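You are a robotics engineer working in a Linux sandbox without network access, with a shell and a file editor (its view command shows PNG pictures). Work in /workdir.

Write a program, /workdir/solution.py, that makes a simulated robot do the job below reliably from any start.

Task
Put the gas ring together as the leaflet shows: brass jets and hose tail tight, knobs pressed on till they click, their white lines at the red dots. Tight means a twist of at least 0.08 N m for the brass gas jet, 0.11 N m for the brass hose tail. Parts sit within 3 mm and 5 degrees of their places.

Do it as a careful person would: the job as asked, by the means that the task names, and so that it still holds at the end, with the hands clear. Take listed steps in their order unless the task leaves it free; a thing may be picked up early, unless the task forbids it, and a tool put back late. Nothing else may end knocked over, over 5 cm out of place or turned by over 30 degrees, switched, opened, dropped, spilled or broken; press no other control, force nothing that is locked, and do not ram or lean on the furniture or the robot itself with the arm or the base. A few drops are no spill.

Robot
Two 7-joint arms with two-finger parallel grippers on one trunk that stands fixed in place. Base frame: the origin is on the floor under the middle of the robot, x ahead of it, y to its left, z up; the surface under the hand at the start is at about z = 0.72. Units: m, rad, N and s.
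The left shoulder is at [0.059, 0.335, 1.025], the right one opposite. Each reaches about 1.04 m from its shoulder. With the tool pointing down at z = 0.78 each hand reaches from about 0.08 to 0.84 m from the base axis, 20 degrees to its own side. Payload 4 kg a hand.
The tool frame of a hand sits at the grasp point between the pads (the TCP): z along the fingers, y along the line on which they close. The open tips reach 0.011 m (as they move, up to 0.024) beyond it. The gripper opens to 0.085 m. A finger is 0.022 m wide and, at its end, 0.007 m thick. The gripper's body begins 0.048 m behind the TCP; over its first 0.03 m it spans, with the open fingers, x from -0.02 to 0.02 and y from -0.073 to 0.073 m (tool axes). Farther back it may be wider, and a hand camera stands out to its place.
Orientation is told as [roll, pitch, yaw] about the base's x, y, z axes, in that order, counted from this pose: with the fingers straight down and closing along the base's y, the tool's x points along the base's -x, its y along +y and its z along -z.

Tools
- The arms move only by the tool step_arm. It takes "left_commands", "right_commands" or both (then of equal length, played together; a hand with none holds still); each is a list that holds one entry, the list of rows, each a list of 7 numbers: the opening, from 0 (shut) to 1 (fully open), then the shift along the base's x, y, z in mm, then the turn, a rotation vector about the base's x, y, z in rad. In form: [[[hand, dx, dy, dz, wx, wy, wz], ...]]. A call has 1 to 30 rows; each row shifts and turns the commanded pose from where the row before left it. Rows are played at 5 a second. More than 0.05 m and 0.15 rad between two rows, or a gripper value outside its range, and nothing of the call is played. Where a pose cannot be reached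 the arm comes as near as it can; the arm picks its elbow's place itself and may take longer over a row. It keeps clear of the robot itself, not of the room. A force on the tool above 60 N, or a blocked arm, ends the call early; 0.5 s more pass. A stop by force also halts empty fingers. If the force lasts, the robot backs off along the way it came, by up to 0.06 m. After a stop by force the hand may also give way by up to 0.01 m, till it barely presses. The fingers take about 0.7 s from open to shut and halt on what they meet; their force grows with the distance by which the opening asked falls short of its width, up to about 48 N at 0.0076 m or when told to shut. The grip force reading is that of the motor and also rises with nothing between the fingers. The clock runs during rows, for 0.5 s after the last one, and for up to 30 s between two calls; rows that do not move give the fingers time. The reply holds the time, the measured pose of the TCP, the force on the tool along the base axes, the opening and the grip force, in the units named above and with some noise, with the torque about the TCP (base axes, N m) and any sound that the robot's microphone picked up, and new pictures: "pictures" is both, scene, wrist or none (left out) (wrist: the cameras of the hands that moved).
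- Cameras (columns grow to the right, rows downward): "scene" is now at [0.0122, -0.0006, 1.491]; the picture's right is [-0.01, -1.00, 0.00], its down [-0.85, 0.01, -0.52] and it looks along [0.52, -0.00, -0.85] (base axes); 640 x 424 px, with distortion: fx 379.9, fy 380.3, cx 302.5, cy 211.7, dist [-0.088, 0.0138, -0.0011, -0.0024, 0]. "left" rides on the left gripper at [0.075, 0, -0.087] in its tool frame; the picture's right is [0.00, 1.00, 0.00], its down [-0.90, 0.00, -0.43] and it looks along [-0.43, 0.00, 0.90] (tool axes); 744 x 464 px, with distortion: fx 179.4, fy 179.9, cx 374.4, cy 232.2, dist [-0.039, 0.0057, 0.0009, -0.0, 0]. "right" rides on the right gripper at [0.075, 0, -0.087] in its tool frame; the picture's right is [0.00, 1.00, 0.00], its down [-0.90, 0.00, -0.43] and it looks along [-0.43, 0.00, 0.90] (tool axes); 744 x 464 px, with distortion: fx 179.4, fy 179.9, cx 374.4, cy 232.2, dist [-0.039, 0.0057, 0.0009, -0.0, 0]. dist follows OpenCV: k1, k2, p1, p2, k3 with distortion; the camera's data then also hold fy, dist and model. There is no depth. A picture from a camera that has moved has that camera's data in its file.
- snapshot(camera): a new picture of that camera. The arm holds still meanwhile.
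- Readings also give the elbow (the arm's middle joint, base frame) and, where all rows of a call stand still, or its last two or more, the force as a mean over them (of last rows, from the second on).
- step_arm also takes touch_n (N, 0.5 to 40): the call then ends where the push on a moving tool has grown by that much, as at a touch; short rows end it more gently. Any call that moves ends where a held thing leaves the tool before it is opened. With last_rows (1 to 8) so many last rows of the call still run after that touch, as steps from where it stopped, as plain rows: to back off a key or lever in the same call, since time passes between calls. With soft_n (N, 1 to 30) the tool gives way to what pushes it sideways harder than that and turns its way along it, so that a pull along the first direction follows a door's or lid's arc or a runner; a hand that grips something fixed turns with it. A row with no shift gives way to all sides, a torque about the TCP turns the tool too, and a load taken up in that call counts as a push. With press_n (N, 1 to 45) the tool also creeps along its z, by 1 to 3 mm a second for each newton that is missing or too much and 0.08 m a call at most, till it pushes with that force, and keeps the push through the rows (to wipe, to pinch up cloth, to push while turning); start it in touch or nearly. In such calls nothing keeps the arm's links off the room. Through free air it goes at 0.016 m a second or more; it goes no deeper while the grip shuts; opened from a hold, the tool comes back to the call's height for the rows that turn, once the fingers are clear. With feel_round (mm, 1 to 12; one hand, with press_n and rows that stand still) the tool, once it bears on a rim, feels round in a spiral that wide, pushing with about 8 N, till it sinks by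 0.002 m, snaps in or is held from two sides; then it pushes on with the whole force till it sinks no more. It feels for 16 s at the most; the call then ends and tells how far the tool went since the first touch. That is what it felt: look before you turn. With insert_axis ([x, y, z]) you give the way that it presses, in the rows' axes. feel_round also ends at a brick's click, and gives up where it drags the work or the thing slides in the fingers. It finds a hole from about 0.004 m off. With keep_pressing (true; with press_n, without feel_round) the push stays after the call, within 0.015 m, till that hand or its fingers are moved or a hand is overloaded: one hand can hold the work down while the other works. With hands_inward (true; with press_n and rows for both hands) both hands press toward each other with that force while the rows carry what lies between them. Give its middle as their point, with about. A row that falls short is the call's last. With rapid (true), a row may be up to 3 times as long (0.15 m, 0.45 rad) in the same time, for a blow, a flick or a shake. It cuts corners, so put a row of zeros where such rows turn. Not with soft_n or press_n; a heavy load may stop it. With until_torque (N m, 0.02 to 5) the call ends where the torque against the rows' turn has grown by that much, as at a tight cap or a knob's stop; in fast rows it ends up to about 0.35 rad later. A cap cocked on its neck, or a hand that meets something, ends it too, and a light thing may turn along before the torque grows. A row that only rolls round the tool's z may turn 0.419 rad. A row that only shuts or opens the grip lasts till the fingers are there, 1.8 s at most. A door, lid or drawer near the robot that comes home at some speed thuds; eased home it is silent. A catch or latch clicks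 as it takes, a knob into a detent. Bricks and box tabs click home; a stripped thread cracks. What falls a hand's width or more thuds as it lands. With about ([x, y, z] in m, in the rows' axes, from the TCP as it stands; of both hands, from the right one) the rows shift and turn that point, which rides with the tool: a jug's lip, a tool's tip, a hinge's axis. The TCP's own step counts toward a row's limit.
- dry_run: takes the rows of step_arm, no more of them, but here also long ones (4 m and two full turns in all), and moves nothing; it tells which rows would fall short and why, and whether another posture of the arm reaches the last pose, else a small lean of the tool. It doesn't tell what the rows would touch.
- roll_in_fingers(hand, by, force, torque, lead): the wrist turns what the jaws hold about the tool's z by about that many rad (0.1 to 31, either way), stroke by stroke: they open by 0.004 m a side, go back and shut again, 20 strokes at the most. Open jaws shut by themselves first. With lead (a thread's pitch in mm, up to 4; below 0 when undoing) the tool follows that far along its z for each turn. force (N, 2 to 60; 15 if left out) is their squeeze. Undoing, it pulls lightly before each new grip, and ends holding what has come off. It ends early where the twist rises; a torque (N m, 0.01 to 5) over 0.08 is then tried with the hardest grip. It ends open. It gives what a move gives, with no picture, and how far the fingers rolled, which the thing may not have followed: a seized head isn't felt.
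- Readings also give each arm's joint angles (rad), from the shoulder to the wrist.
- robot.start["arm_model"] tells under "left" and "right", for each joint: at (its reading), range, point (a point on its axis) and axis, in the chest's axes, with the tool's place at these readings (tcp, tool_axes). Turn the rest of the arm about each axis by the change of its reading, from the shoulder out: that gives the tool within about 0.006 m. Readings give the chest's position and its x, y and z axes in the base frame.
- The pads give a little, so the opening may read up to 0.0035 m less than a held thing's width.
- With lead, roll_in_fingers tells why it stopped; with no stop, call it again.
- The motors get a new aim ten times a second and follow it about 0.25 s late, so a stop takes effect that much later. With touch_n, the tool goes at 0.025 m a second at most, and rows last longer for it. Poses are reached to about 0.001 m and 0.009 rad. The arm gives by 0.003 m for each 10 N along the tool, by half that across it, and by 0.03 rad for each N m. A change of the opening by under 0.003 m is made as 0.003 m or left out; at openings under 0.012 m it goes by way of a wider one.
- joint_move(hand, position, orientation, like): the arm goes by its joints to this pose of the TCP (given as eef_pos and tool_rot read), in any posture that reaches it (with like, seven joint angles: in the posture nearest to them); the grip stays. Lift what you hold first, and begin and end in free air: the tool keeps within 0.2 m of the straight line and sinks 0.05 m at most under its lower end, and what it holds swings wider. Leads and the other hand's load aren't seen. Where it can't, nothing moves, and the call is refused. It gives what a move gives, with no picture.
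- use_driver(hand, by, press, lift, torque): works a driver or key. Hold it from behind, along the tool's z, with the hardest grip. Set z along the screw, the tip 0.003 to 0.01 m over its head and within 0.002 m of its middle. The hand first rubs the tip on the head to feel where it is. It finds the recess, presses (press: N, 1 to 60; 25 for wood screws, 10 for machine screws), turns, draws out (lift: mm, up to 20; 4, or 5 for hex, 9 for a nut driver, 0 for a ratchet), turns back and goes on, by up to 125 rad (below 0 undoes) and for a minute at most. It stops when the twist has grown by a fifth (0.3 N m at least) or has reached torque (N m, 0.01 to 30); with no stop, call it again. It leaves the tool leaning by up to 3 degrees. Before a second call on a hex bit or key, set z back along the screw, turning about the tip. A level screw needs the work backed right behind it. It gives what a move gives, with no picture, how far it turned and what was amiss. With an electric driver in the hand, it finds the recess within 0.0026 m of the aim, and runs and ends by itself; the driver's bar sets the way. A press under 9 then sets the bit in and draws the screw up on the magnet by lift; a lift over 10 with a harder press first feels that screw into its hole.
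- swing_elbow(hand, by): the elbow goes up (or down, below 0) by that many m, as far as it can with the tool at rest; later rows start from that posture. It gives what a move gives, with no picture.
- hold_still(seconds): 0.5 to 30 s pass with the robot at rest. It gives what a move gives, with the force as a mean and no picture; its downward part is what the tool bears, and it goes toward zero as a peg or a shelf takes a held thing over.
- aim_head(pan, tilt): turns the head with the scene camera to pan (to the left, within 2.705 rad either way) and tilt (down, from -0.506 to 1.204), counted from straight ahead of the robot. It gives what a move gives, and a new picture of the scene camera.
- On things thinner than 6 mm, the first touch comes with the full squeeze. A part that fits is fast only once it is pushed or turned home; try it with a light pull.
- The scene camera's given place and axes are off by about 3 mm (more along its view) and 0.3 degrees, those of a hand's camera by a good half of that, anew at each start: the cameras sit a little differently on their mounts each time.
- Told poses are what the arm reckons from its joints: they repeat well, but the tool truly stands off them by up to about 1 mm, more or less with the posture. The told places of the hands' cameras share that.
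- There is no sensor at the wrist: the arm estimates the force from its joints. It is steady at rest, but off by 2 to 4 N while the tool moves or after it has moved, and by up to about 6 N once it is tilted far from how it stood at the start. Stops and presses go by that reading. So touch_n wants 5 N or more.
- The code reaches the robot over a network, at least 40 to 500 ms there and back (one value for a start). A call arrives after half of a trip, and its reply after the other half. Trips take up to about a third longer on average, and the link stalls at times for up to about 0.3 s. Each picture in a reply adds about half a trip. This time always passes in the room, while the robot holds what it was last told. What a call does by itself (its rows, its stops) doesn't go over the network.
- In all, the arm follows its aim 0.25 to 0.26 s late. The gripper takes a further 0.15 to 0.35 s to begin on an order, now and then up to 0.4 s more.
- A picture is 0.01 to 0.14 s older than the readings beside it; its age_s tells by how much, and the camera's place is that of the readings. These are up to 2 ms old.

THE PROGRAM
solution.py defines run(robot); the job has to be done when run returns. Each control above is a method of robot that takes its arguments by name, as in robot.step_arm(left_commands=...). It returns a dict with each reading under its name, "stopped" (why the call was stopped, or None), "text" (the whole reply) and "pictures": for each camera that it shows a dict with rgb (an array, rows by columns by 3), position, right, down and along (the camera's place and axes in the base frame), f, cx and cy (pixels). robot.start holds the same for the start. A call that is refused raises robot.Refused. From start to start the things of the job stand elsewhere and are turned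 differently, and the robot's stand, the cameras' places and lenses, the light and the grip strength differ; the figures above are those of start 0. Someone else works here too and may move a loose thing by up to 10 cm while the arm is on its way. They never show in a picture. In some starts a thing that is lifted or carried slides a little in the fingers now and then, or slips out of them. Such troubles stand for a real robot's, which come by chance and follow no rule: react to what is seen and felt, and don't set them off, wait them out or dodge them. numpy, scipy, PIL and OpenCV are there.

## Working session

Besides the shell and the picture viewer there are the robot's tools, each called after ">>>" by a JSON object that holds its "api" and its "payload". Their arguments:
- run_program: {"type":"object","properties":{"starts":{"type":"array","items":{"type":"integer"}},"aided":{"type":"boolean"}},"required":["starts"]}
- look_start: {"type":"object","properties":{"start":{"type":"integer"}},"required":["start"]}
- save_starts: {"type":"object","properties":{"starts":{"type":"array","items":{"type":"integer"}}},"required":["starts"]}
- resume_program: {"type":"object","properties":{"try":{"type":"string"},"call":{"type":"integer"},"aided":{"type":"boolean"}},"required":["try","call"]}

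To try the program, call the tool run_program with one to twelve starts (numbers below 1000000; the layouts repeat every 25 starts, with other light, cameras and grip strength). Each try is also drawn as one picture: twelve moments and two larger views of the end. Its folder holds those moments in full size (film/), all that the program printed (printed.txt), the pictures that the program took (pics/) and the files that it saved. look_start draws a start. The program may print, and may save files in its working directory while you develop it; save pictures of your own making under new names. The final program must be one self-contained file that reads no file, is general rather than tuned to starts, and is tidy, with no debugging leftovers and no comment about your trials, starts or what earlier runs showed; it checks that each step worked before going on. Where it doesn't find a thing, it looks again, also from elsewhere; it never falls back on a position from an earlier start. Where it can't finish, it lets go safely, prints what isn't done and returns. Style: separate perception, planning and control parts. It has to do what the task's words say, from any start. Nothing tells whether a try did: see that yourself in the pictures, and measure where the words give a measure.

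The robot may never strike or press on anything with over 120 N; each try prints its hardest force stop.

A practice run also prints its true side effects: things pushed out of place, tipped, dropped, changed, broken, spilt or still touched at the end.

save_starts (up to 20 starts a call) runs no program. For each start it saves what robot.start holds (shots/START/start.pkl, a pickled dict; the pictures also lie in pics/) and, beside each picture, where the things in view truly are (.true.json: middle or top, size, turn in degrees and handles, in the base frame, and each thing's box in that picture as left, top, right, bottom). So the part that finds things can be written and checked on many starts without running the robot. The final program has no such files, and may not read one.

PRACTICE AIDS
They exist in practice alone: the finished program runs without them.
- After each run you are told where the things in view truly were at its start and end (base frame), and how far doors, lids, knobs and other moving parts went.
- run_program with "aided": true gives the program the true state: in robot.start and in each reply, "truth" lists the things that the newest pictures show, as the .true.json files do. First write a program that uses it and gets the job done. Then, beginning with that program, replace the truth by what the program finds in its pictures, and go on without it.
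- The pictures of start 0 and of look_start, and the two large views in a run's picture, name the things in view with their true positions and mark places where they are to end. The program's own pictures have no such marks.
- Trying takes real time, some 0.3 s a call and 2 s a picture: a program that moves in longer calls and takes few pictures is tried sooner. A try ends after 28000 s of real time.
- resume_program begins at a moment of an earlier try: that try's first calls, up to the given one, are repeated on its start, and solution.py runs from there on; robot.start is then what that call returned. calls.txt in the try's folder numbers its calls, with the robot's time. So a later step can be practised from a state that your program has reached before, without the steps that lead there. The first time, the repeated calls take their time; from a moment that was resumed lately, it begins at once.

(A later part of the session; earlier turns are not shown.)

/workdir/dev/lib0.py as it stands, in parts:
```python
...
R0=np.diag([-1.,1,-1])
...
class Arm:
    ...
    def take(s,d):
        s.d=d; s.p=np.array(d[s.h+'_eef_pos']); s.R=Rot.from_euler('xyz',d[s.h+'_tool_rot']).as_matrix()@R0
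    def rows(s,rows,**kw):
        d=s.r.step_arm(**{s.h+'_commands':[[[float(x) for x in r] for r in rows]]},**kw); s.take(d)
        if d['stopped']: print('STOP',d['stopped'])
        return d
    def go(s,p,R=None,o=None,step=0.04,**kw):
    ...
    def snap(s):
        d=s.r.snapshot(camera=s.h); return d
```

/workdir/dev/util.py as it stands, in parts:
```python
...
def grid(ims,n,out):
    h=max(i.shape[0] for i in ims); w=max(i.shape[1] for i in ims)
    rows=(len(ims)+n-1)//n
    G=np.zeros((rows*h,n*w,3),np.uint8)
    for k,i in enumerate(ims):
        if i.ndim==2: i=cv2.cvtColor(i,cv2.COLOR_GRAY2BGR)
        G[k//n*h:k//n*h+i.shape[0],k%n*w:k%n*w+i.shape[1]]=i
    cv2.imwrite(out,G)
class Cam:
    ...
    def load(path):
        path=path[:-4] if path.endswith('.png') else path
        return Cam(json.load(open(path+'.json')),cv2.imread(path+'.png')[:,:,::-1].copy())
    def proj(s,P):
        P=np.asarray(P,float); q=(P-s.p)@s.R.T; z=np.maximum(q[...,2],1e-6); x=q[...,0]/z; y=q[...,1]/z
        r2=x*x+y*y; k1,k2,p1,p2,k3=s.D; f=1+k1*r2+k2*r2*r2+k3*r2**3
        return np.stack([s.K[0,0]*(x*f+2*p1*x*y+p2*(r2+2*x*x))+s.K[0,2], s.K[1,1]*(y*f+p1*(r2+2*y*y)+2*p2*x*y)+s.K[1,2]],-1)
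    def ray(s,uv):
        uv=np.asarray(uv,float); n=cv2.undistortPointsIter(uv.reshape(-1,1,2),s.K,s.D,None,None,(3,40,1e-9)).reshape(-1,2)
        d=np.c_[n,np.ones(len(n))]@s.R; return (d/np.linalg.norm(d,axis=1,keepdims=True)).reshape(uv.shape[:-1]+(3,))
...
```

View /workdir/dev/v/a.png

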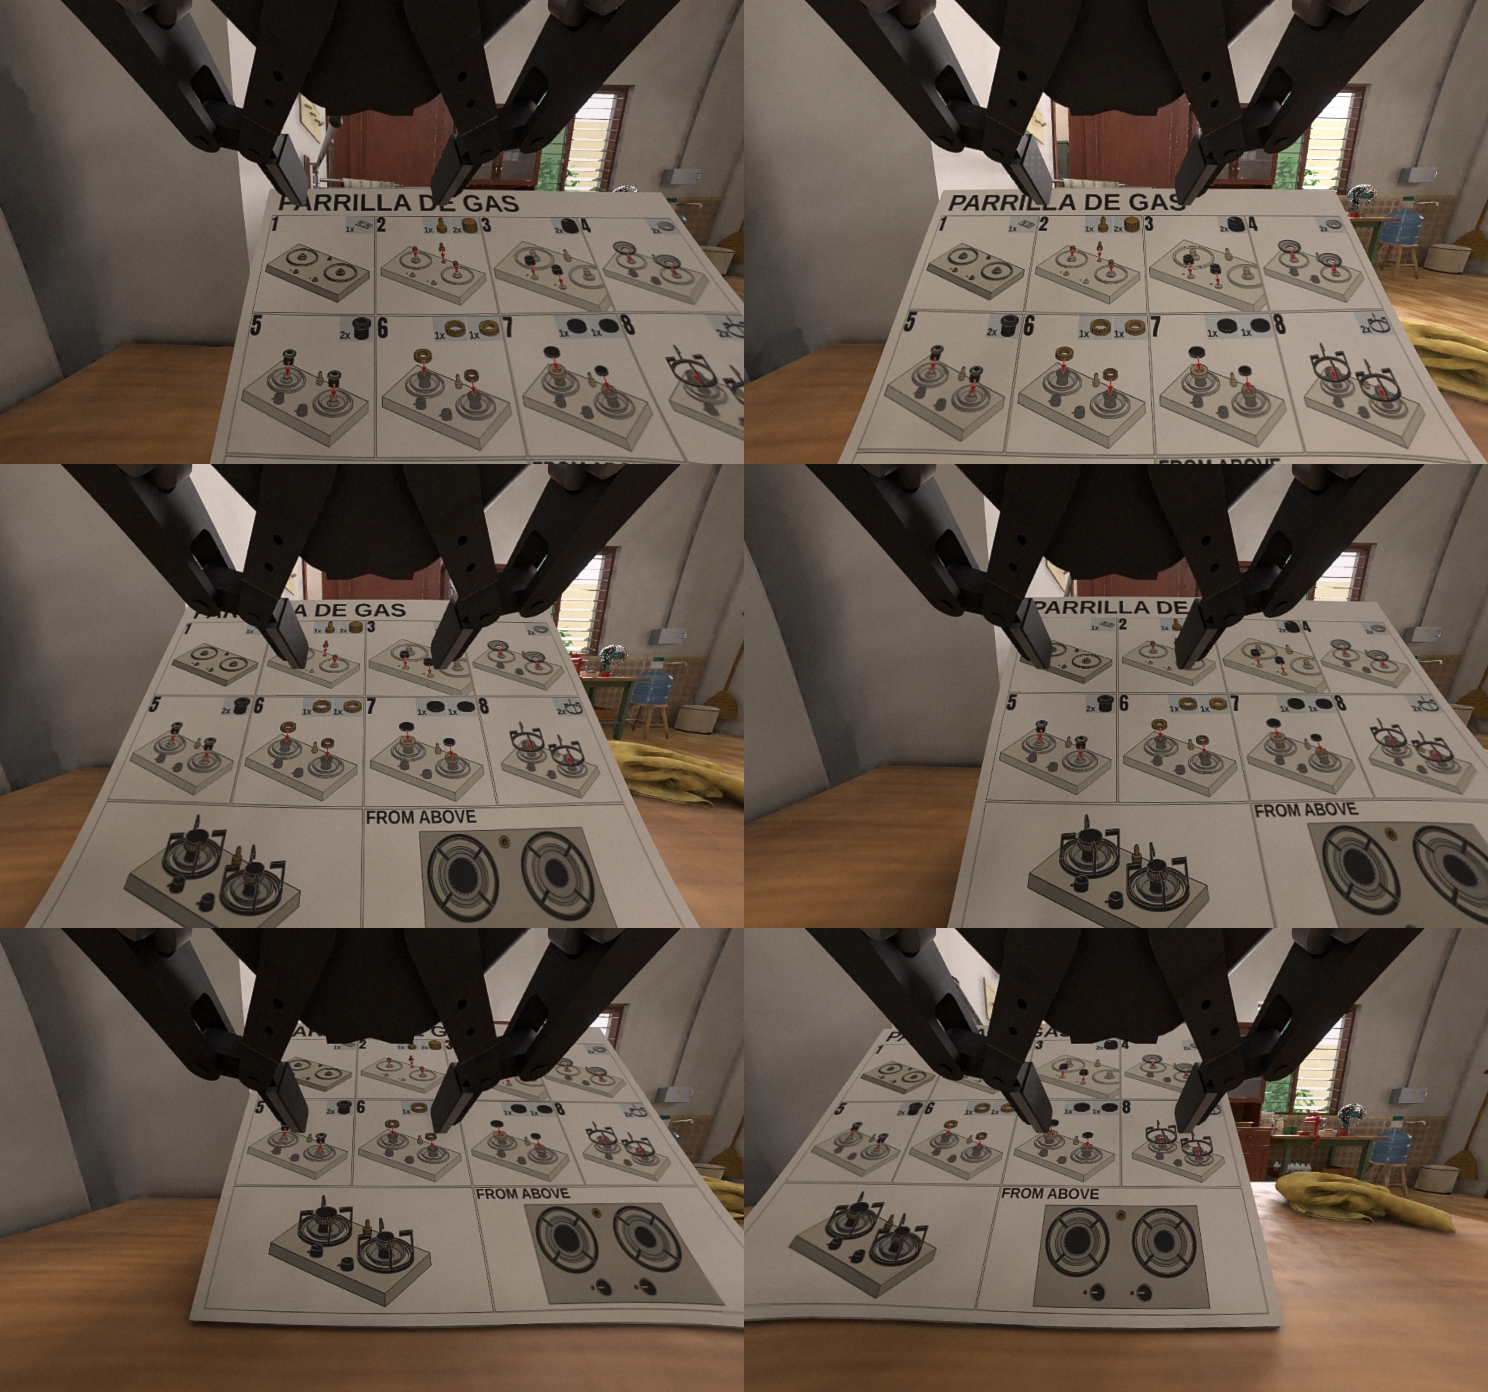

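```bash
cd /workdir; python3 -c "
import sys; sys.path.insert(0,'dev')
from util import *
P='runs/004_start1/pics/'
b=np.array([0.929,0.093,0.72]); up=np.array([0.44,0,0.9]); up/=np.linalg.norm(up)
def rect(i,u0,u1,y0,y1,res):
    c=Cam.load(P+f'{i:03d}_left'); U,Y=np.meshgrid(np.arange(u1,u0,-res),np.arange(y1,y0,-res),indexing='ij')
    uv=c.proj(b+U[...,None]*up+Y[...,None]*np.array([0,1,0])).astype(np.float32)
    im=cv2.remap(c.rgb,uv[...,0],uv[...,1],cv2.INTER_LANCZOS4)[:,:,::-1]
    return np.clip(im*1.6,0,255).astype(np.uint8)
cv2.imwrite('dev/v/a.png',rect(7,0.09,0.30,-0.22,0.22,0.00025))
grid([rect(18,0.0,0.115,0.0,0.2,0.00022),rect(21,0.0,0.115,-0.21,-0.01,0.00022)],2,'dev/v/b.png')
"
```

```text
(no output)
```

View /workdir/dev/v/a.png

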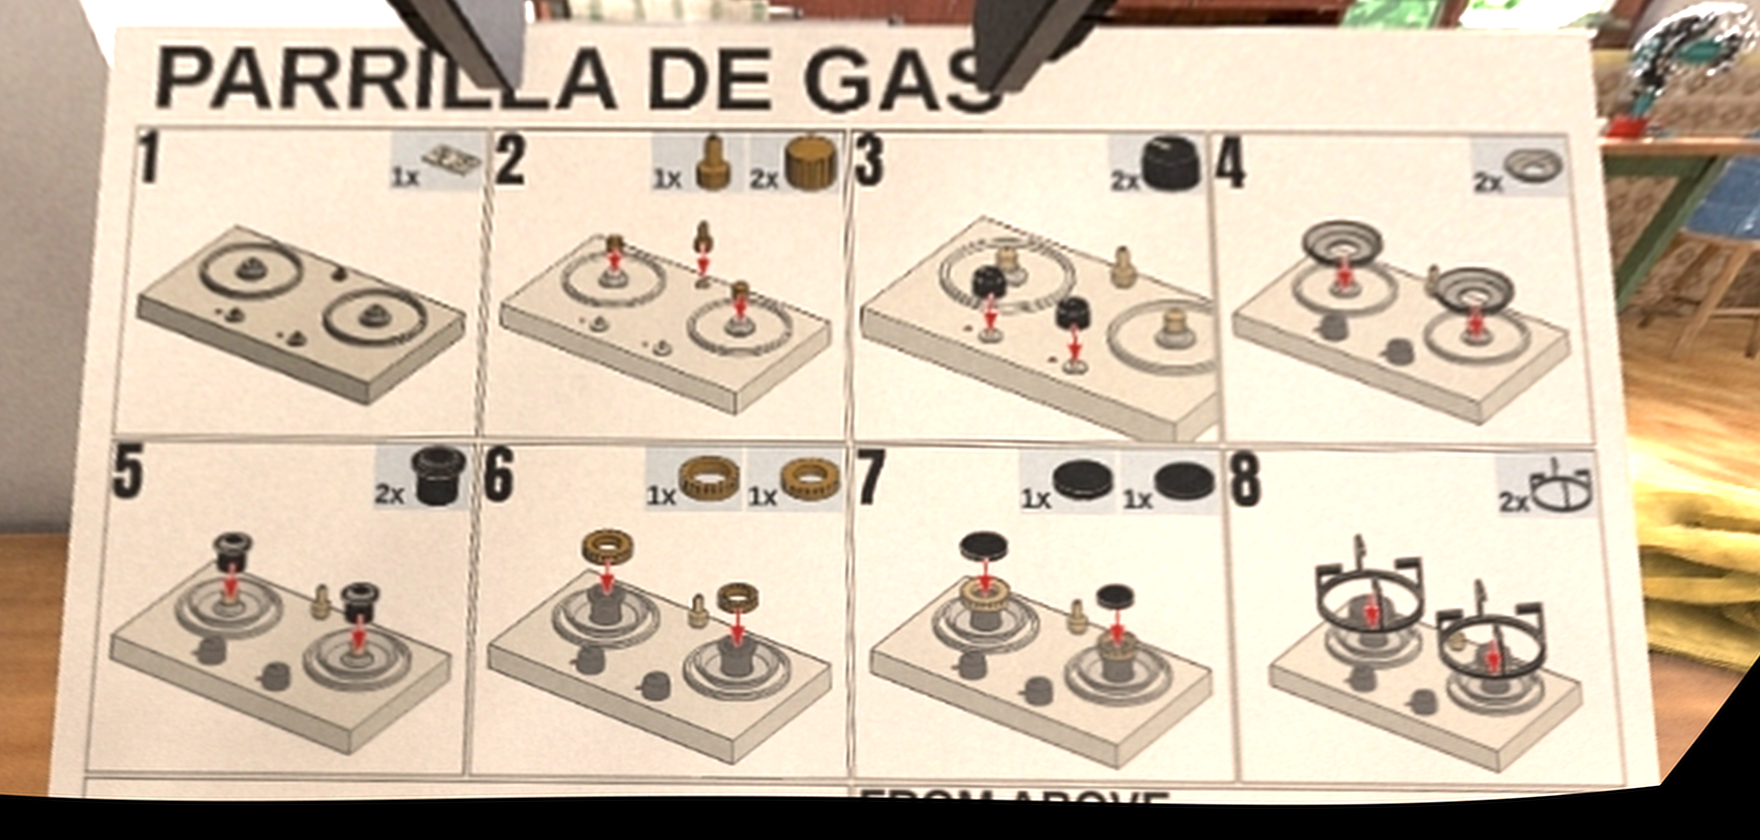

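View /workdir/dev/v/b.png

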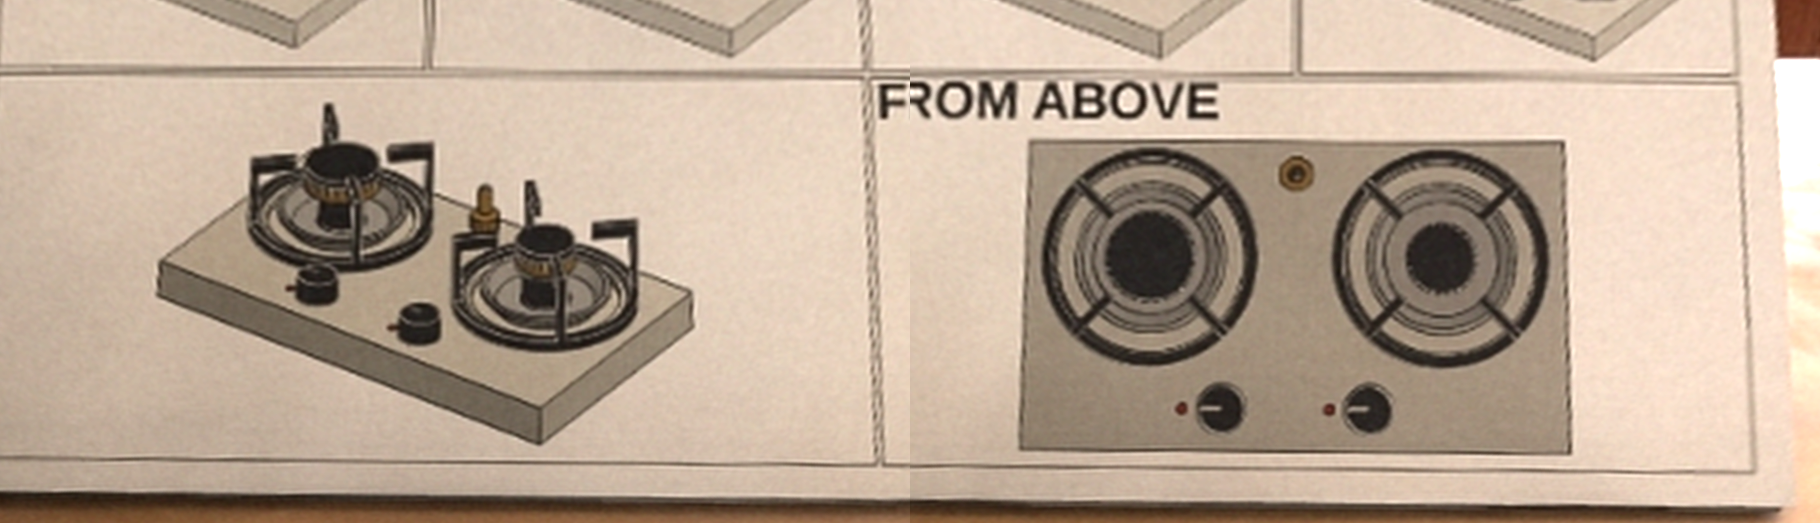

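```bash
cd /workdir; python3 -c "
import sys; sys.path.insert(0,'dev')
from util import *
P='runs/004_start1/pics/'
def z(i,box=(222,100,522,340),s=3): 
    im=cv2.imread(P+f'{i:03d}_left.png')[box[1]:box[3],box[0]:box[2]][::-1,::-1]
    return cv2.resize(np.clip(255*(im/255.)**0.75,0,255).astype(np.uint8),None,fx=s,fy=s,interpolation=cv2.INTER_CUBIC)
grid([cv2.imread(P+f'{i:03d}_left.png')[::-1,::-1] for i in (25,27,34,36,38,41)],2,'dev/v/a.png')
grid([z(i,(272,150,472,330),3) for i in (47,53,59,65,71,76,82,88,38)],3,'dev/v/b.png')
"
```

```text
(no output)
```

View /workdir/dev/v/a.png

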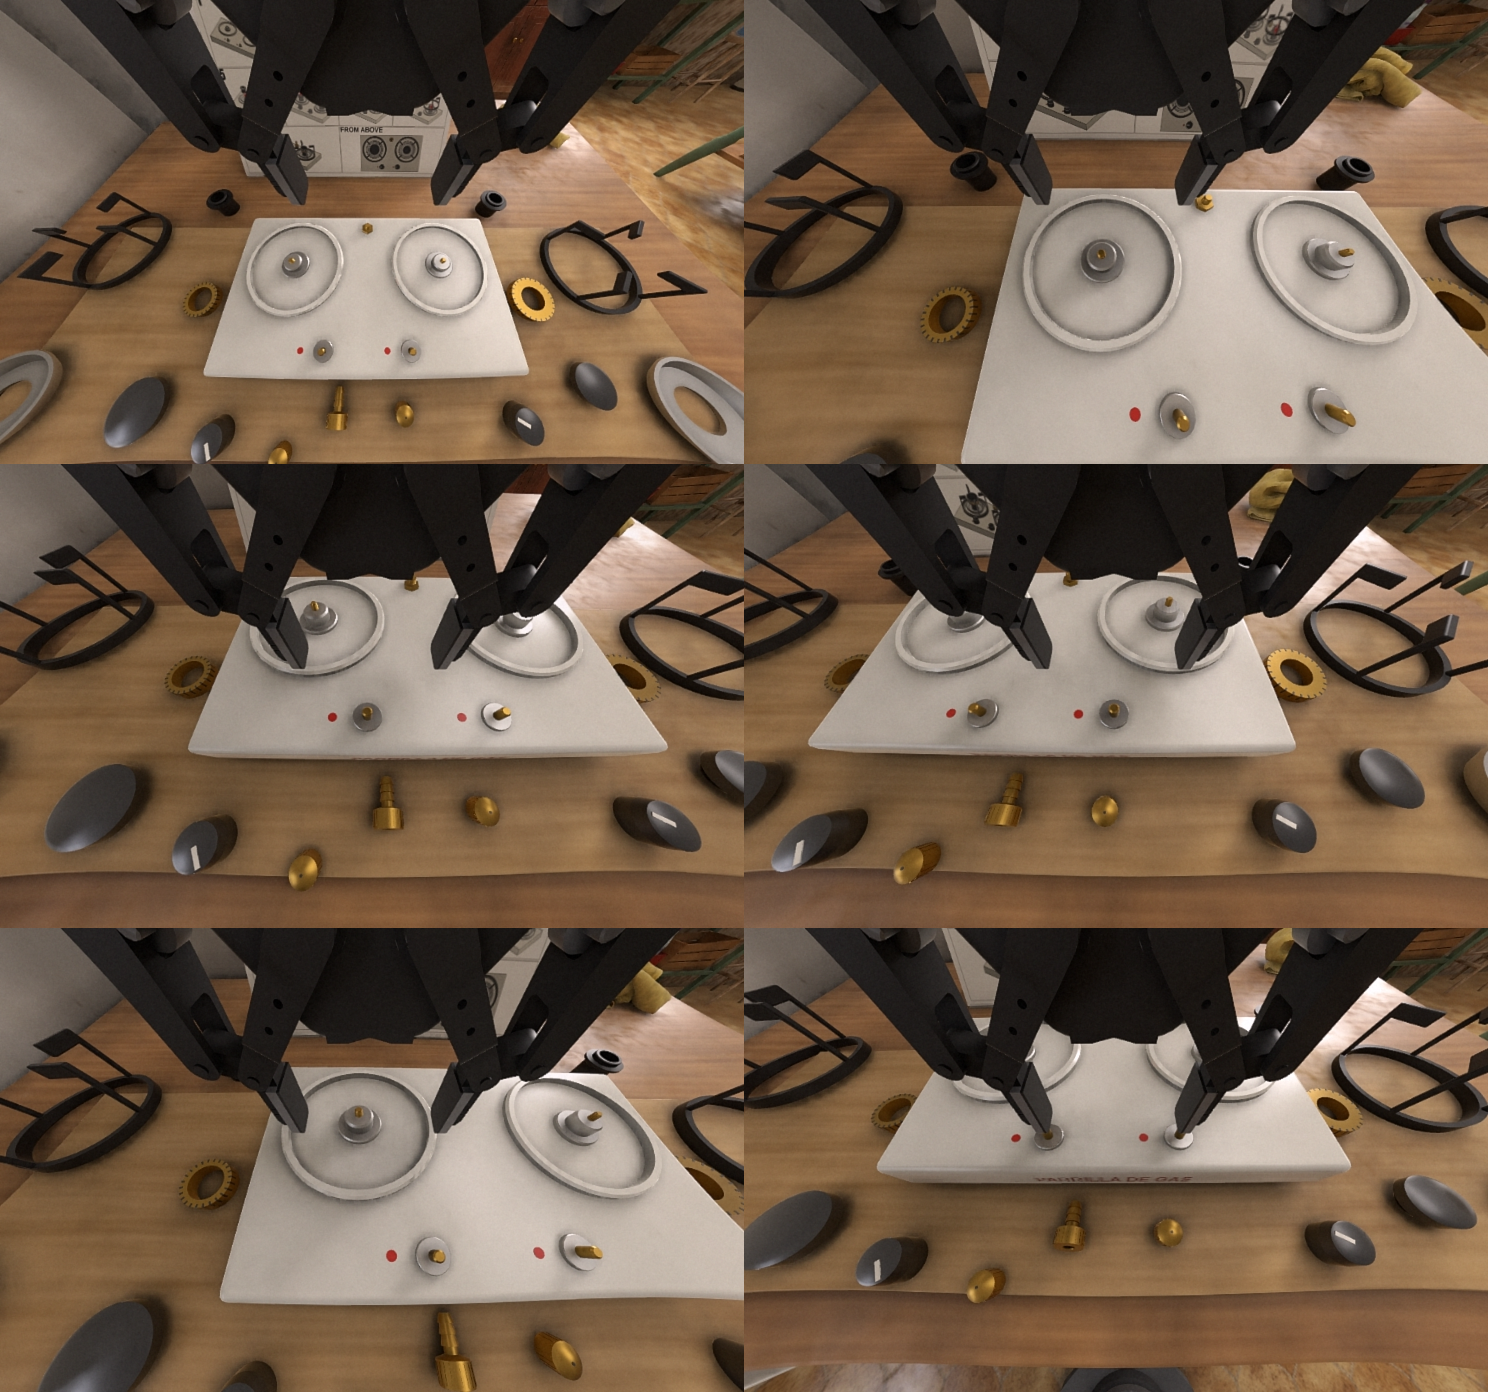

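View /workdir/dev/v/b.png

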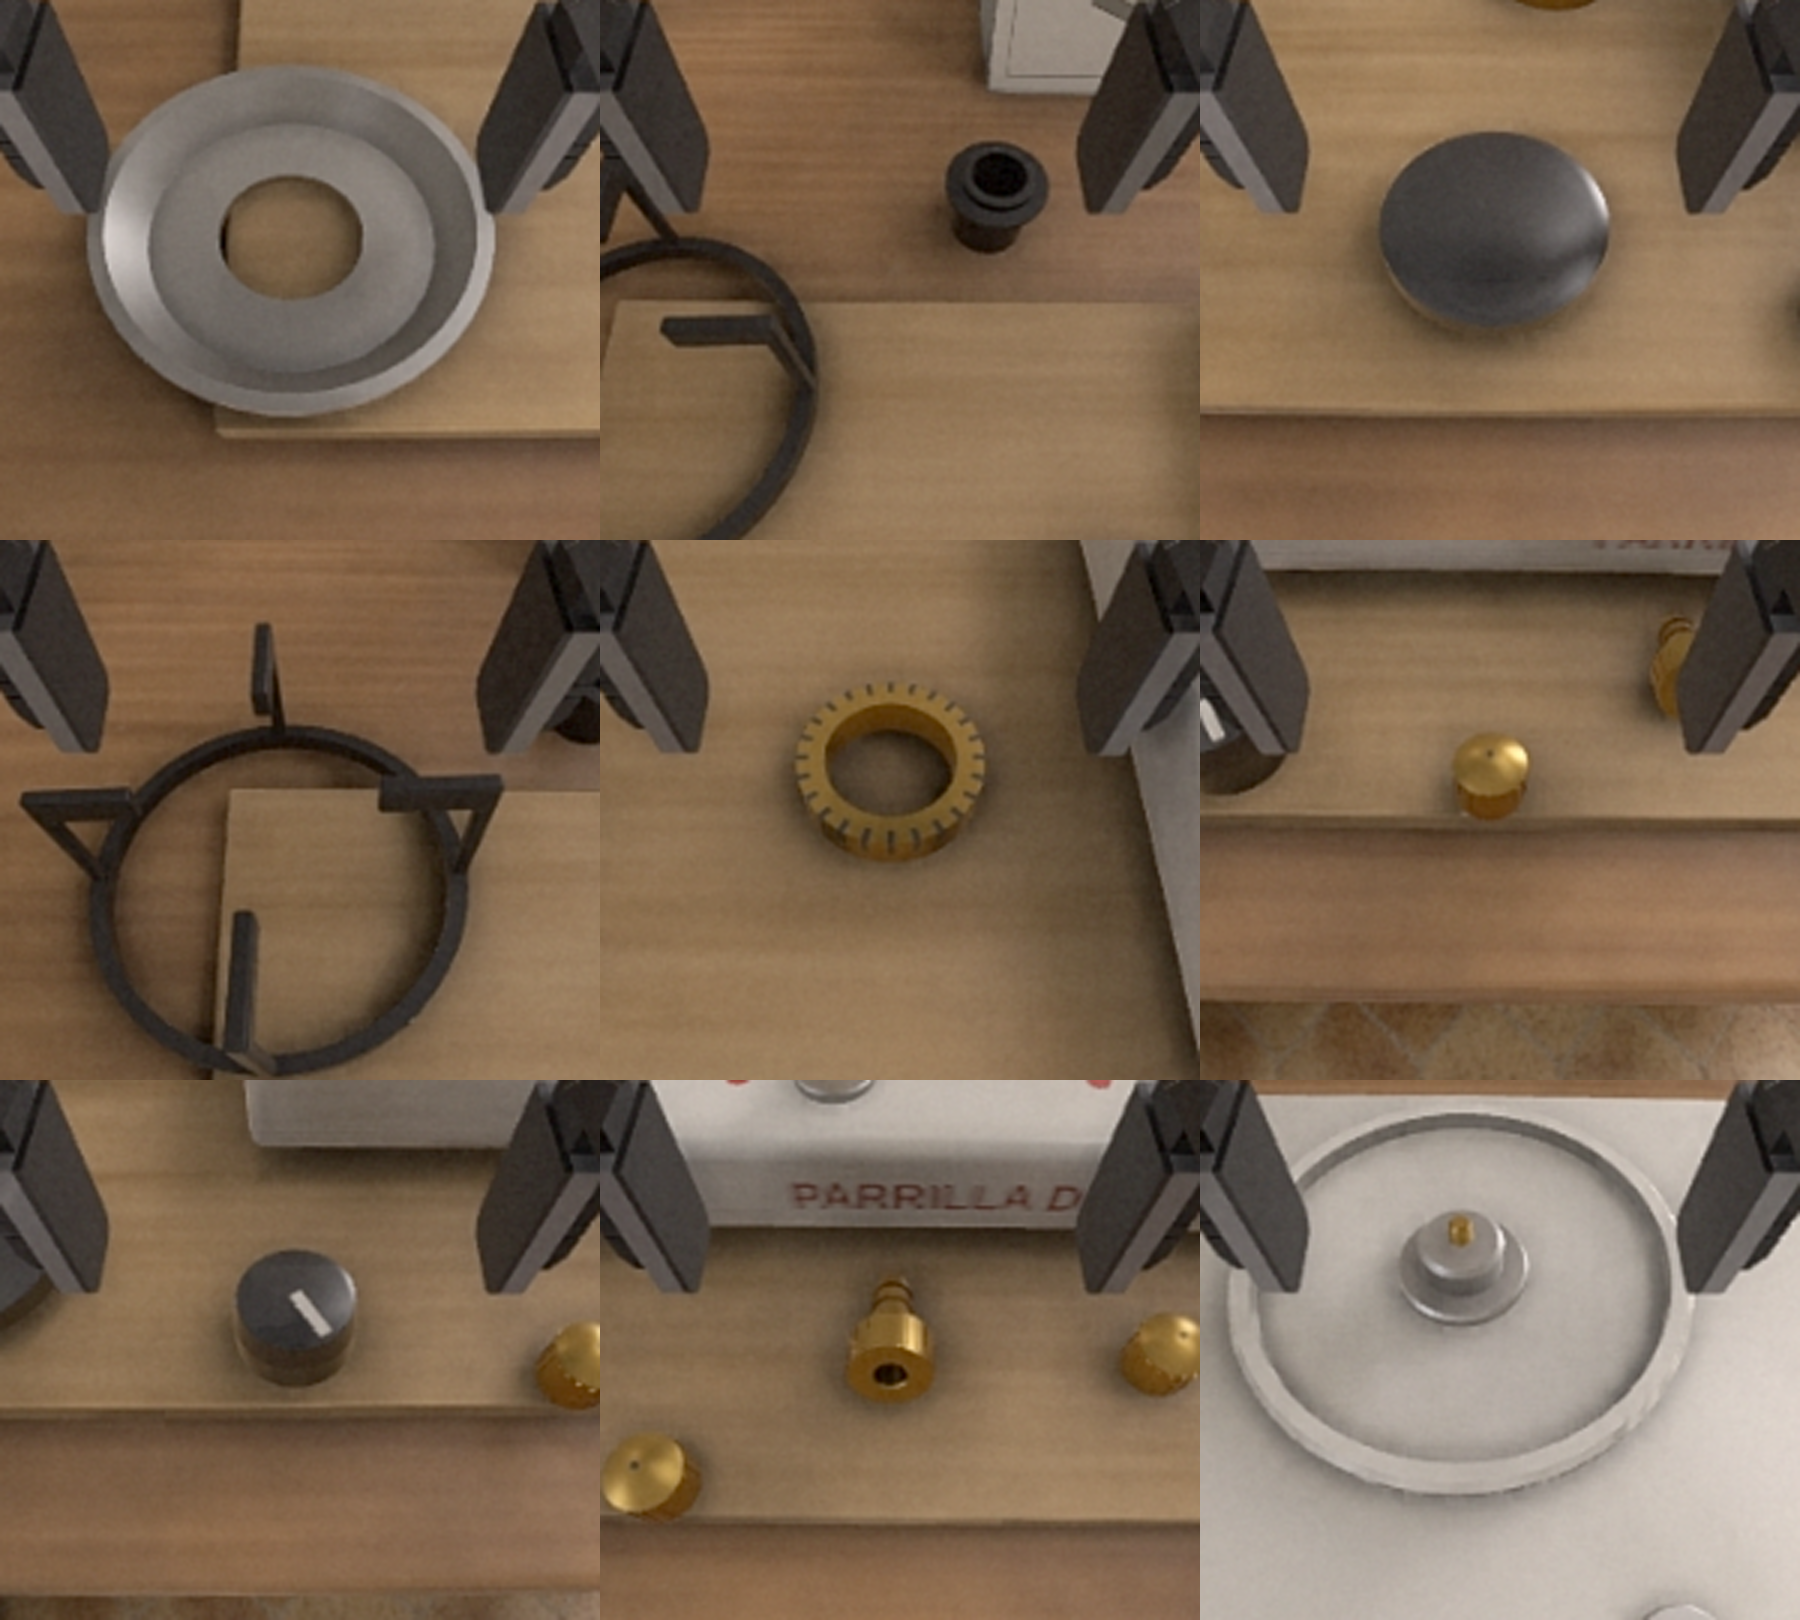

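```bash
cd /workdir; cat >> dev/util.py <<'E'
def view(c,P,half,px=600,gam=0.75,axis_up=(0,0,1)):
    """virtual pinhole view centred on P; returns image and projector"""
    P=np.array(P,float); d=P-c.p; D=np.linalg.norm(d); d/=D
    r=np.cross(d,axis_up)
    if np.linalg.norm(r)<0.05: r=np.cross(d,[1,0,0])
    r/=np.linalg.norm(r); dn=np.cross(d,r)
    t=(np.arange(px)-(px-1)/2)*2*half/px
    G=P+t[None,:,None]*r+t[:,None,None]*dn
    uv=c.proj(G).astype(np.float32)
    im=cv2.remap(c.rgb,uv[...,0],uv[...,1],cv2.INTER_CUBIC)[:,:,::-1]
    im=(255*(im/255.)**gam).astype(np.uint8).copy()
    def pr(Q):
        q=np.asarray(Q,float)-c.p; k=D/(q@d)
        return np.stack([q@r*k,q@dn*k],-1)*px/(2*half)+(px-1)/2
    return im,pr
def circ(C,r,ax=(0,0,1),n=72):
    ax=np.array(ax,float); u=np.cross(ax,[1,0,0] if abs(ax[0])<0.8 else [0,1,0]); u/=np.linalg.norm(u); v=np.cross(ax,u)
    a=np.linspace(0,2*np.pi,n); return np.array(C)+r*(np.cos(a)[:,None]*u+np.sin(a)[:,None]*v)
def draw(im,pts,col=(0,255,0),dots=True):
    if dots:
        for p in pts.reshape(-1,2):
            if np.all(np.abs(p)<5000): cv2.circle(im,(int(p[0]*16),int(p[1]*16)),14,col,-1,cv2.LINE_AA,4)
    else: cv2.polylines(im,[np.round(pts*16).astype(np.int32)],False,col,1,cv2.LINE_AA,4)
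def tri(cams,uvs):
    A=np.zeros((3,3)); b=np.zeros(3); M=[]
    for c,uv in zip(cams,uvs):
        d=c.ray(np.array(uv,float)); m=np.eye(3)-np.outer(d,d); A+=m; b+=m@c.p; M.append(m)
    X=np.linalg.solve(A,b); return X,[np.linalg.norm(m@(X-c.p))*1000 for m,c in zip(M,cams)]
E
cat > dev/m1.py <<'E'
import sys; sys.path.insert(0,'dev')
from util import *
P='runs/004_start1/pics/'
C={i:Cam.load(P+f'{i:03d}_left') for i in (25,27,29,32,34,36,38,41,88)}
for y in (0.113,0.017):
    cams=[];uvs=[]
    for i,c in C.items():
        im=c.rgb.astype(float); red=(im[...,0]-im[...,1])/(im.sum(2)+1)
        u,v=c.proj([0.617,y,0.765]); u=int(u);v=int(v)
        if not(15<v<449): continue
        w=np.clip(red[v-14:v+15,u-14:u+15]-0.1,0,0.08)
        if w.sum()<0.5: continue
        Y,X=np.mgrid[v-14:v+15,u-14:u+15]; cams.append(c); uvs.append([(w*X).sum()/w.sum(),(w*Y).sum()/w.sum()])
    X,e=tri(cams,uvs); print(X.round(4),np.round(e,2))
E
python3 dev/m1.py
cat > dev/kin.py <<'E'
import pickle,numpy as np
d=pickle.load(open('shots/0/start.pkl','rb'))
for h in ('left','right'):
    m=d['arm_model'][h]; P=np.array(m['point']); print(h,np.linalg.norm(P[3]-P[1]),np.linalg.norm(P[5]-P[3]),np.linalg.norm(np.array(m['tcp'])-P[5]))
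E
python3 dev/kin.py
```

```text
[0.619  0.1179 0.77  ] [2.41 1.4  1.12 1.03 1.27 6.11 1.34 1.57 1.75]
[0.6185 0.0217 0.7712] [0.18 0.18 0.12 0.09 0.32 0.38 0.61 0.18 0.7 ]
left 0.42078152288331294 0.3143136172678492 0.3095000646203487
right 0.4208063925369956 0.31439836195502036 0.3095010985440924
```

```bash
cd /workdir; cat > dev/m2.py <<'E'
import sys; sys.path.insert(0,'dev')
from util import *
P='runs/004_start1/pics/'
C={i:Cam.load(P+f'{i:03d}_left') for i in (25,27,29,32,34,36,38,41,88)}
ims=[]
for X,ids,h in (([0.717,0.138,0.778],(27,32,38,34),0.03),([0.717,-0.052,0.778],(27,32,38,36),0.03),([0.619,-0.003,0.775],(27,34,36,38),0.025),([0.775,0.043,0.775],(25,27,29,32),0.025)):
    for i in ids:
        im,pr=view(C[i],X,h,450); ims.append(im)
grid(ims,4,'dev/v/a.png')
E
python3 dev/m2.py
```

```text
(no output)
```

View /workdir/dev/v/a.png

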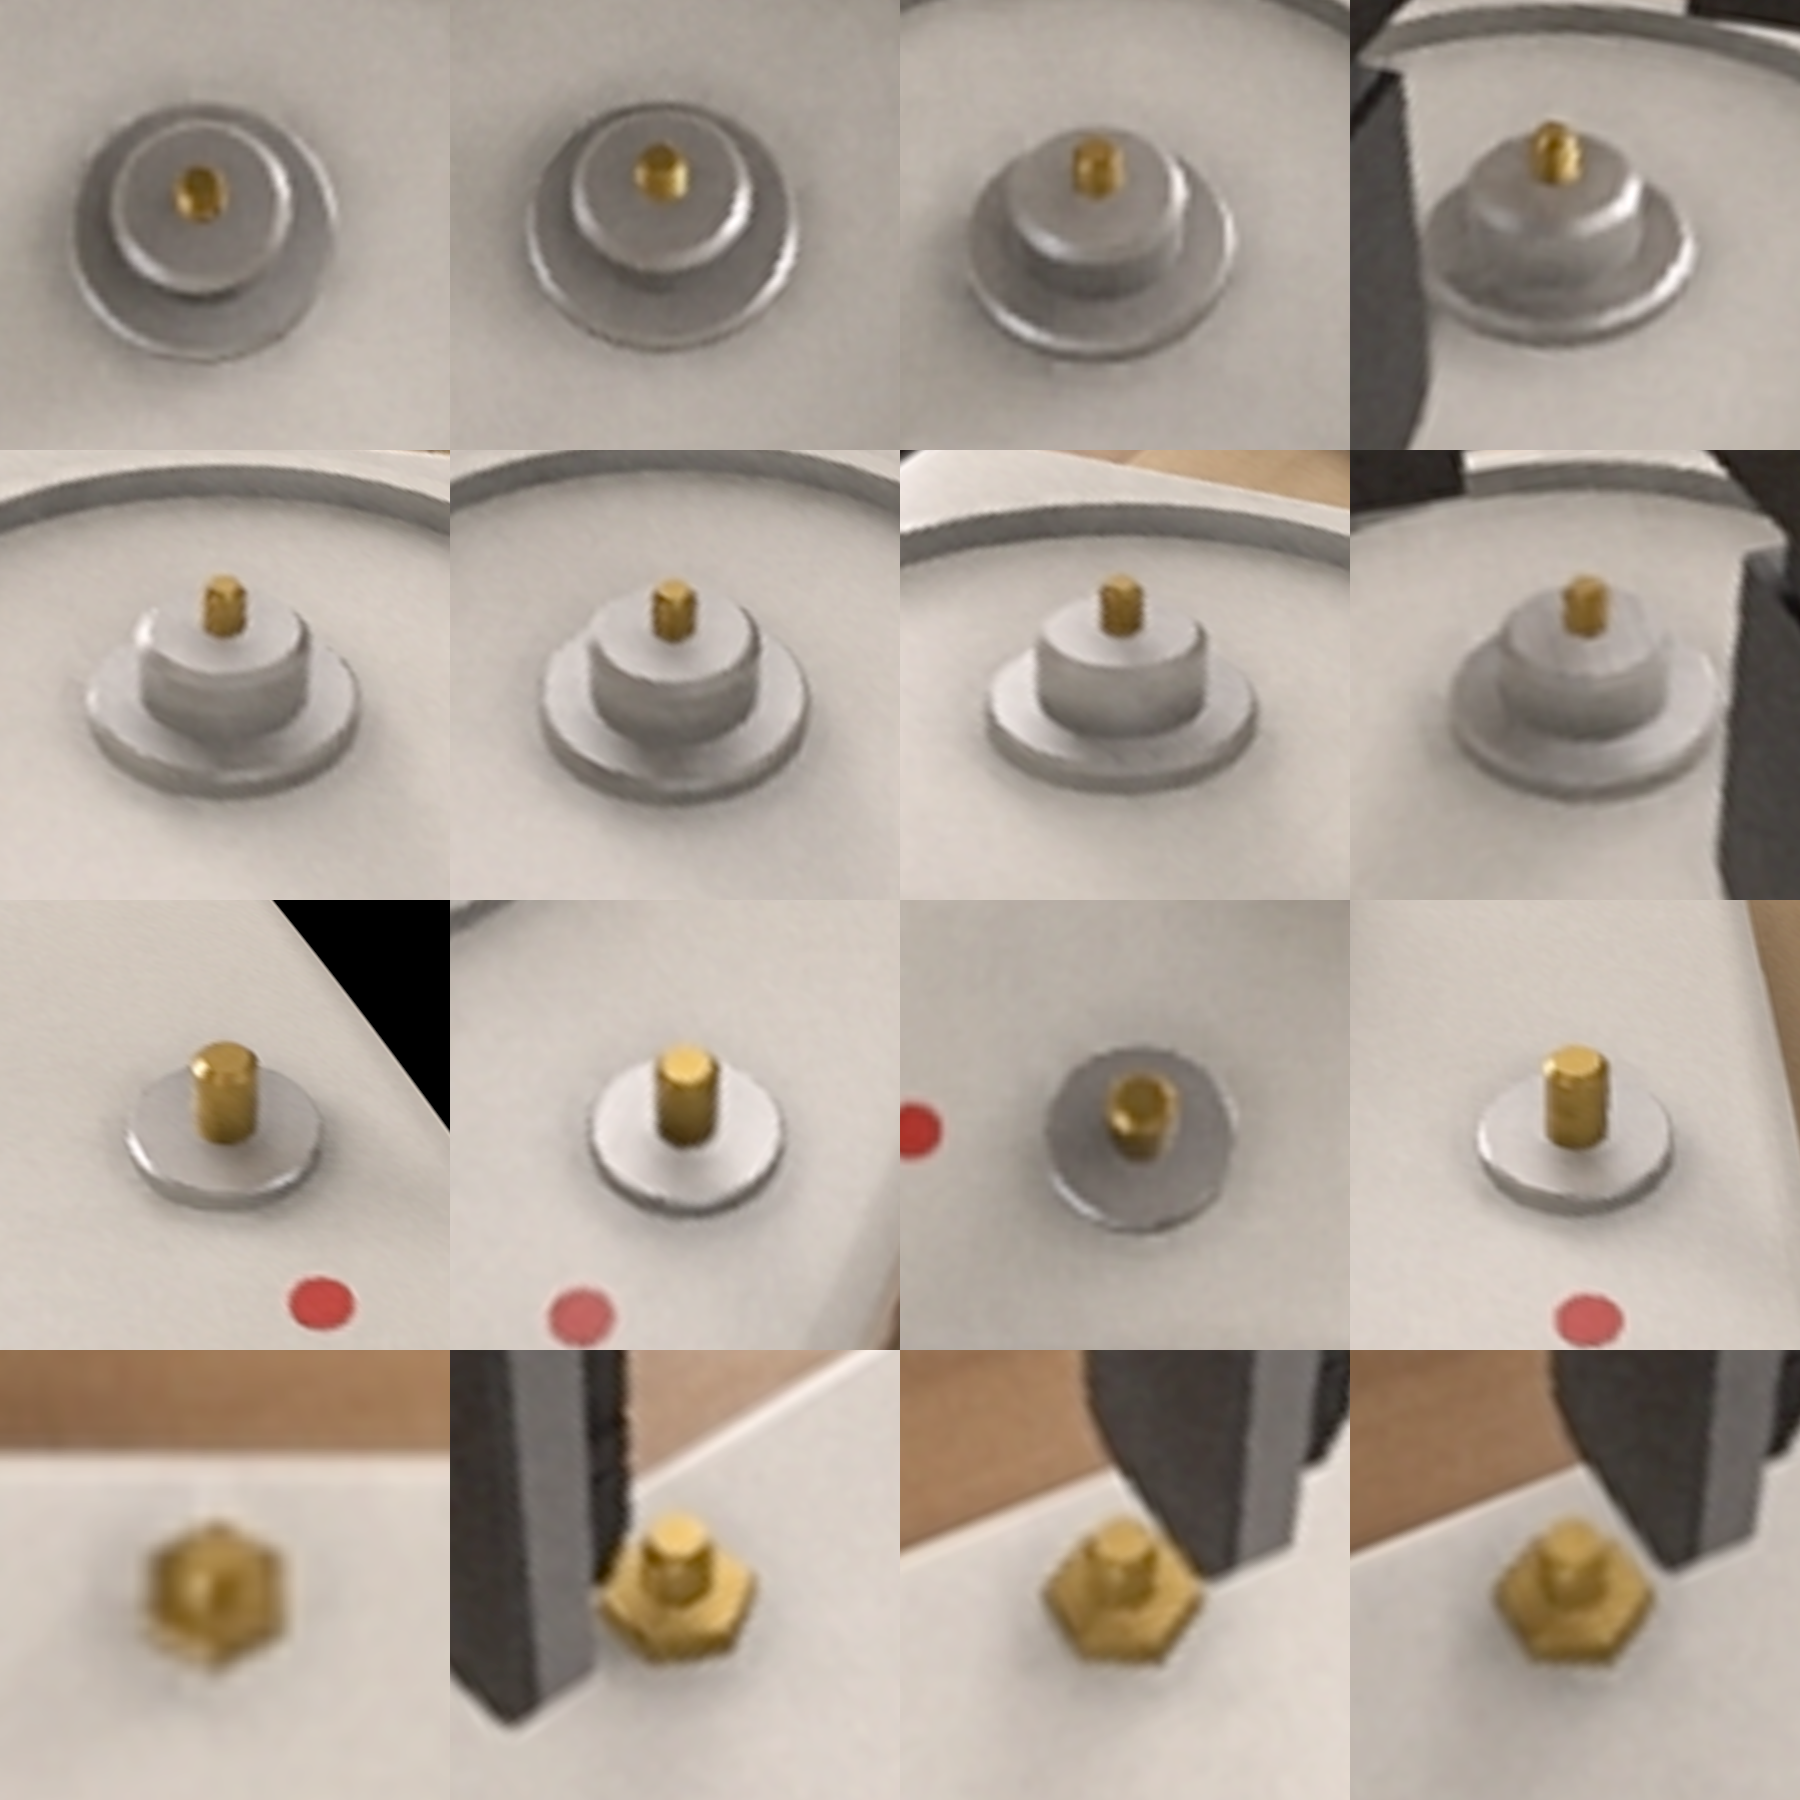

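```bash
cd /workdir
cat >> dev/lib0.py <<'E'
    def show(s,tag,d=None):
        d=d or s.d; h=s.h
        extra=[l for l in d['text'].split('\n') if not any(l.startswith(k) for k in ('clock','left_','right_','chest','head'))]
        print(tag,'t',d.get('clock'),'p',d[h+'_eef_pos'],'r',d[h+'_tool_rot'],'F',d[h+'_contact_force'],'T',d[h+'_torque'],'o',d[h+'_opening'],d[h+'_finger_force'],'J4/7',d[h+'_joint angles'][3],d[h+'_joint angles'][6],extra,[k for k in d if k not in s.r.start and k!='pictures'])
    def grip(s,w):
        s.open=float(np.clip(w/0.085,0,1)); d=s.rows([[s.open,0,0,0,0,0,0]]); s.show('grip'); return d
    def call(s,name,**kw):
        d=getattr(s.r,name)(**kw); s.take(d); s.show(name); return d
def tip(w): return .011+np.sqrt(.0575**2-(.037-(.085-w)/2)**2)-.044
def things(d,name): return [t for t in d['truth'] if t['name']==name]
E
cat dev/lib0.py > solution.py; cat >> solution.py <<'E'
def run(robot):
    L=Arm(robot,'left'); Rr=Arm(robot,'right')
    Rr.go([0.4,-0.40,1.0],R0)
    L.go([0.516,0.089,0.82],R0,o=0.5); L.show('arr')
    for i in range(2): L.call('hold_still',seconds=0.5)
    for i in range(2): L.rows([[L.open,0,0,0,0,0,0]]); L.show('zero')
    for i in range(3): L.rows([[L.open,0.3,0,0,0,0,0]]); L.show('x+0.3')
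    for i in range(3): L.rows([[L.open,0,0,0,0,0,0.003]]); L.show('rz+.003')
    for i in range(3): L.go([0.516,0.089,0.80],R0)
    L.snap()
    zt=0.733+tip(0.019)
    L.go([0.516,0.089,zt],R0,step=0.01); L.go([0.516,0.089,zt],R0)
    L.grip(0); L.snap()
    L.go([0.516,0.089,0.85],R0); L.show('up'); d=L.snap(); print(things(d,'brass gas jet'))
    B=np.array([0.717,0.138,0])
    L.go(B+[0,0,0.84],R0); L.go(B+[0,0,0.797+0.003+tip(0.019)],R0,step=0.01);L.go(B+[0,0,0.797+0.003+tip(0.019)],R0); d=L.snap(); print(things(d,'brass gas jet'))
    L.call('hold_still',seconds=0.5)
    L.rows([[0,0,0,-1,0,0,0]]*14,touch_n=6); L.show('touch'); d=L.snap(); print(things(d,'brass gas jet'))
    L.rows([[0,0,0,0,0,0,0]]*5,press_n=8,feel_round=3); L.show('feel'); d=L.snap(); print(things(d,'brass gas jet'))
    for i in range(5):
        L.call('roll_in_fingers',hand='left',by=6.28,force=15,torque=0.12,lead=1.0); d=L.snap(); print(things(d,'brass gas jet'))
    L.grip(0.04); L.go(B+[0,0,0.88],R0); d=L.snap(); print(things(d,'brass gas jet'))
E
```

```text
(no output)
```

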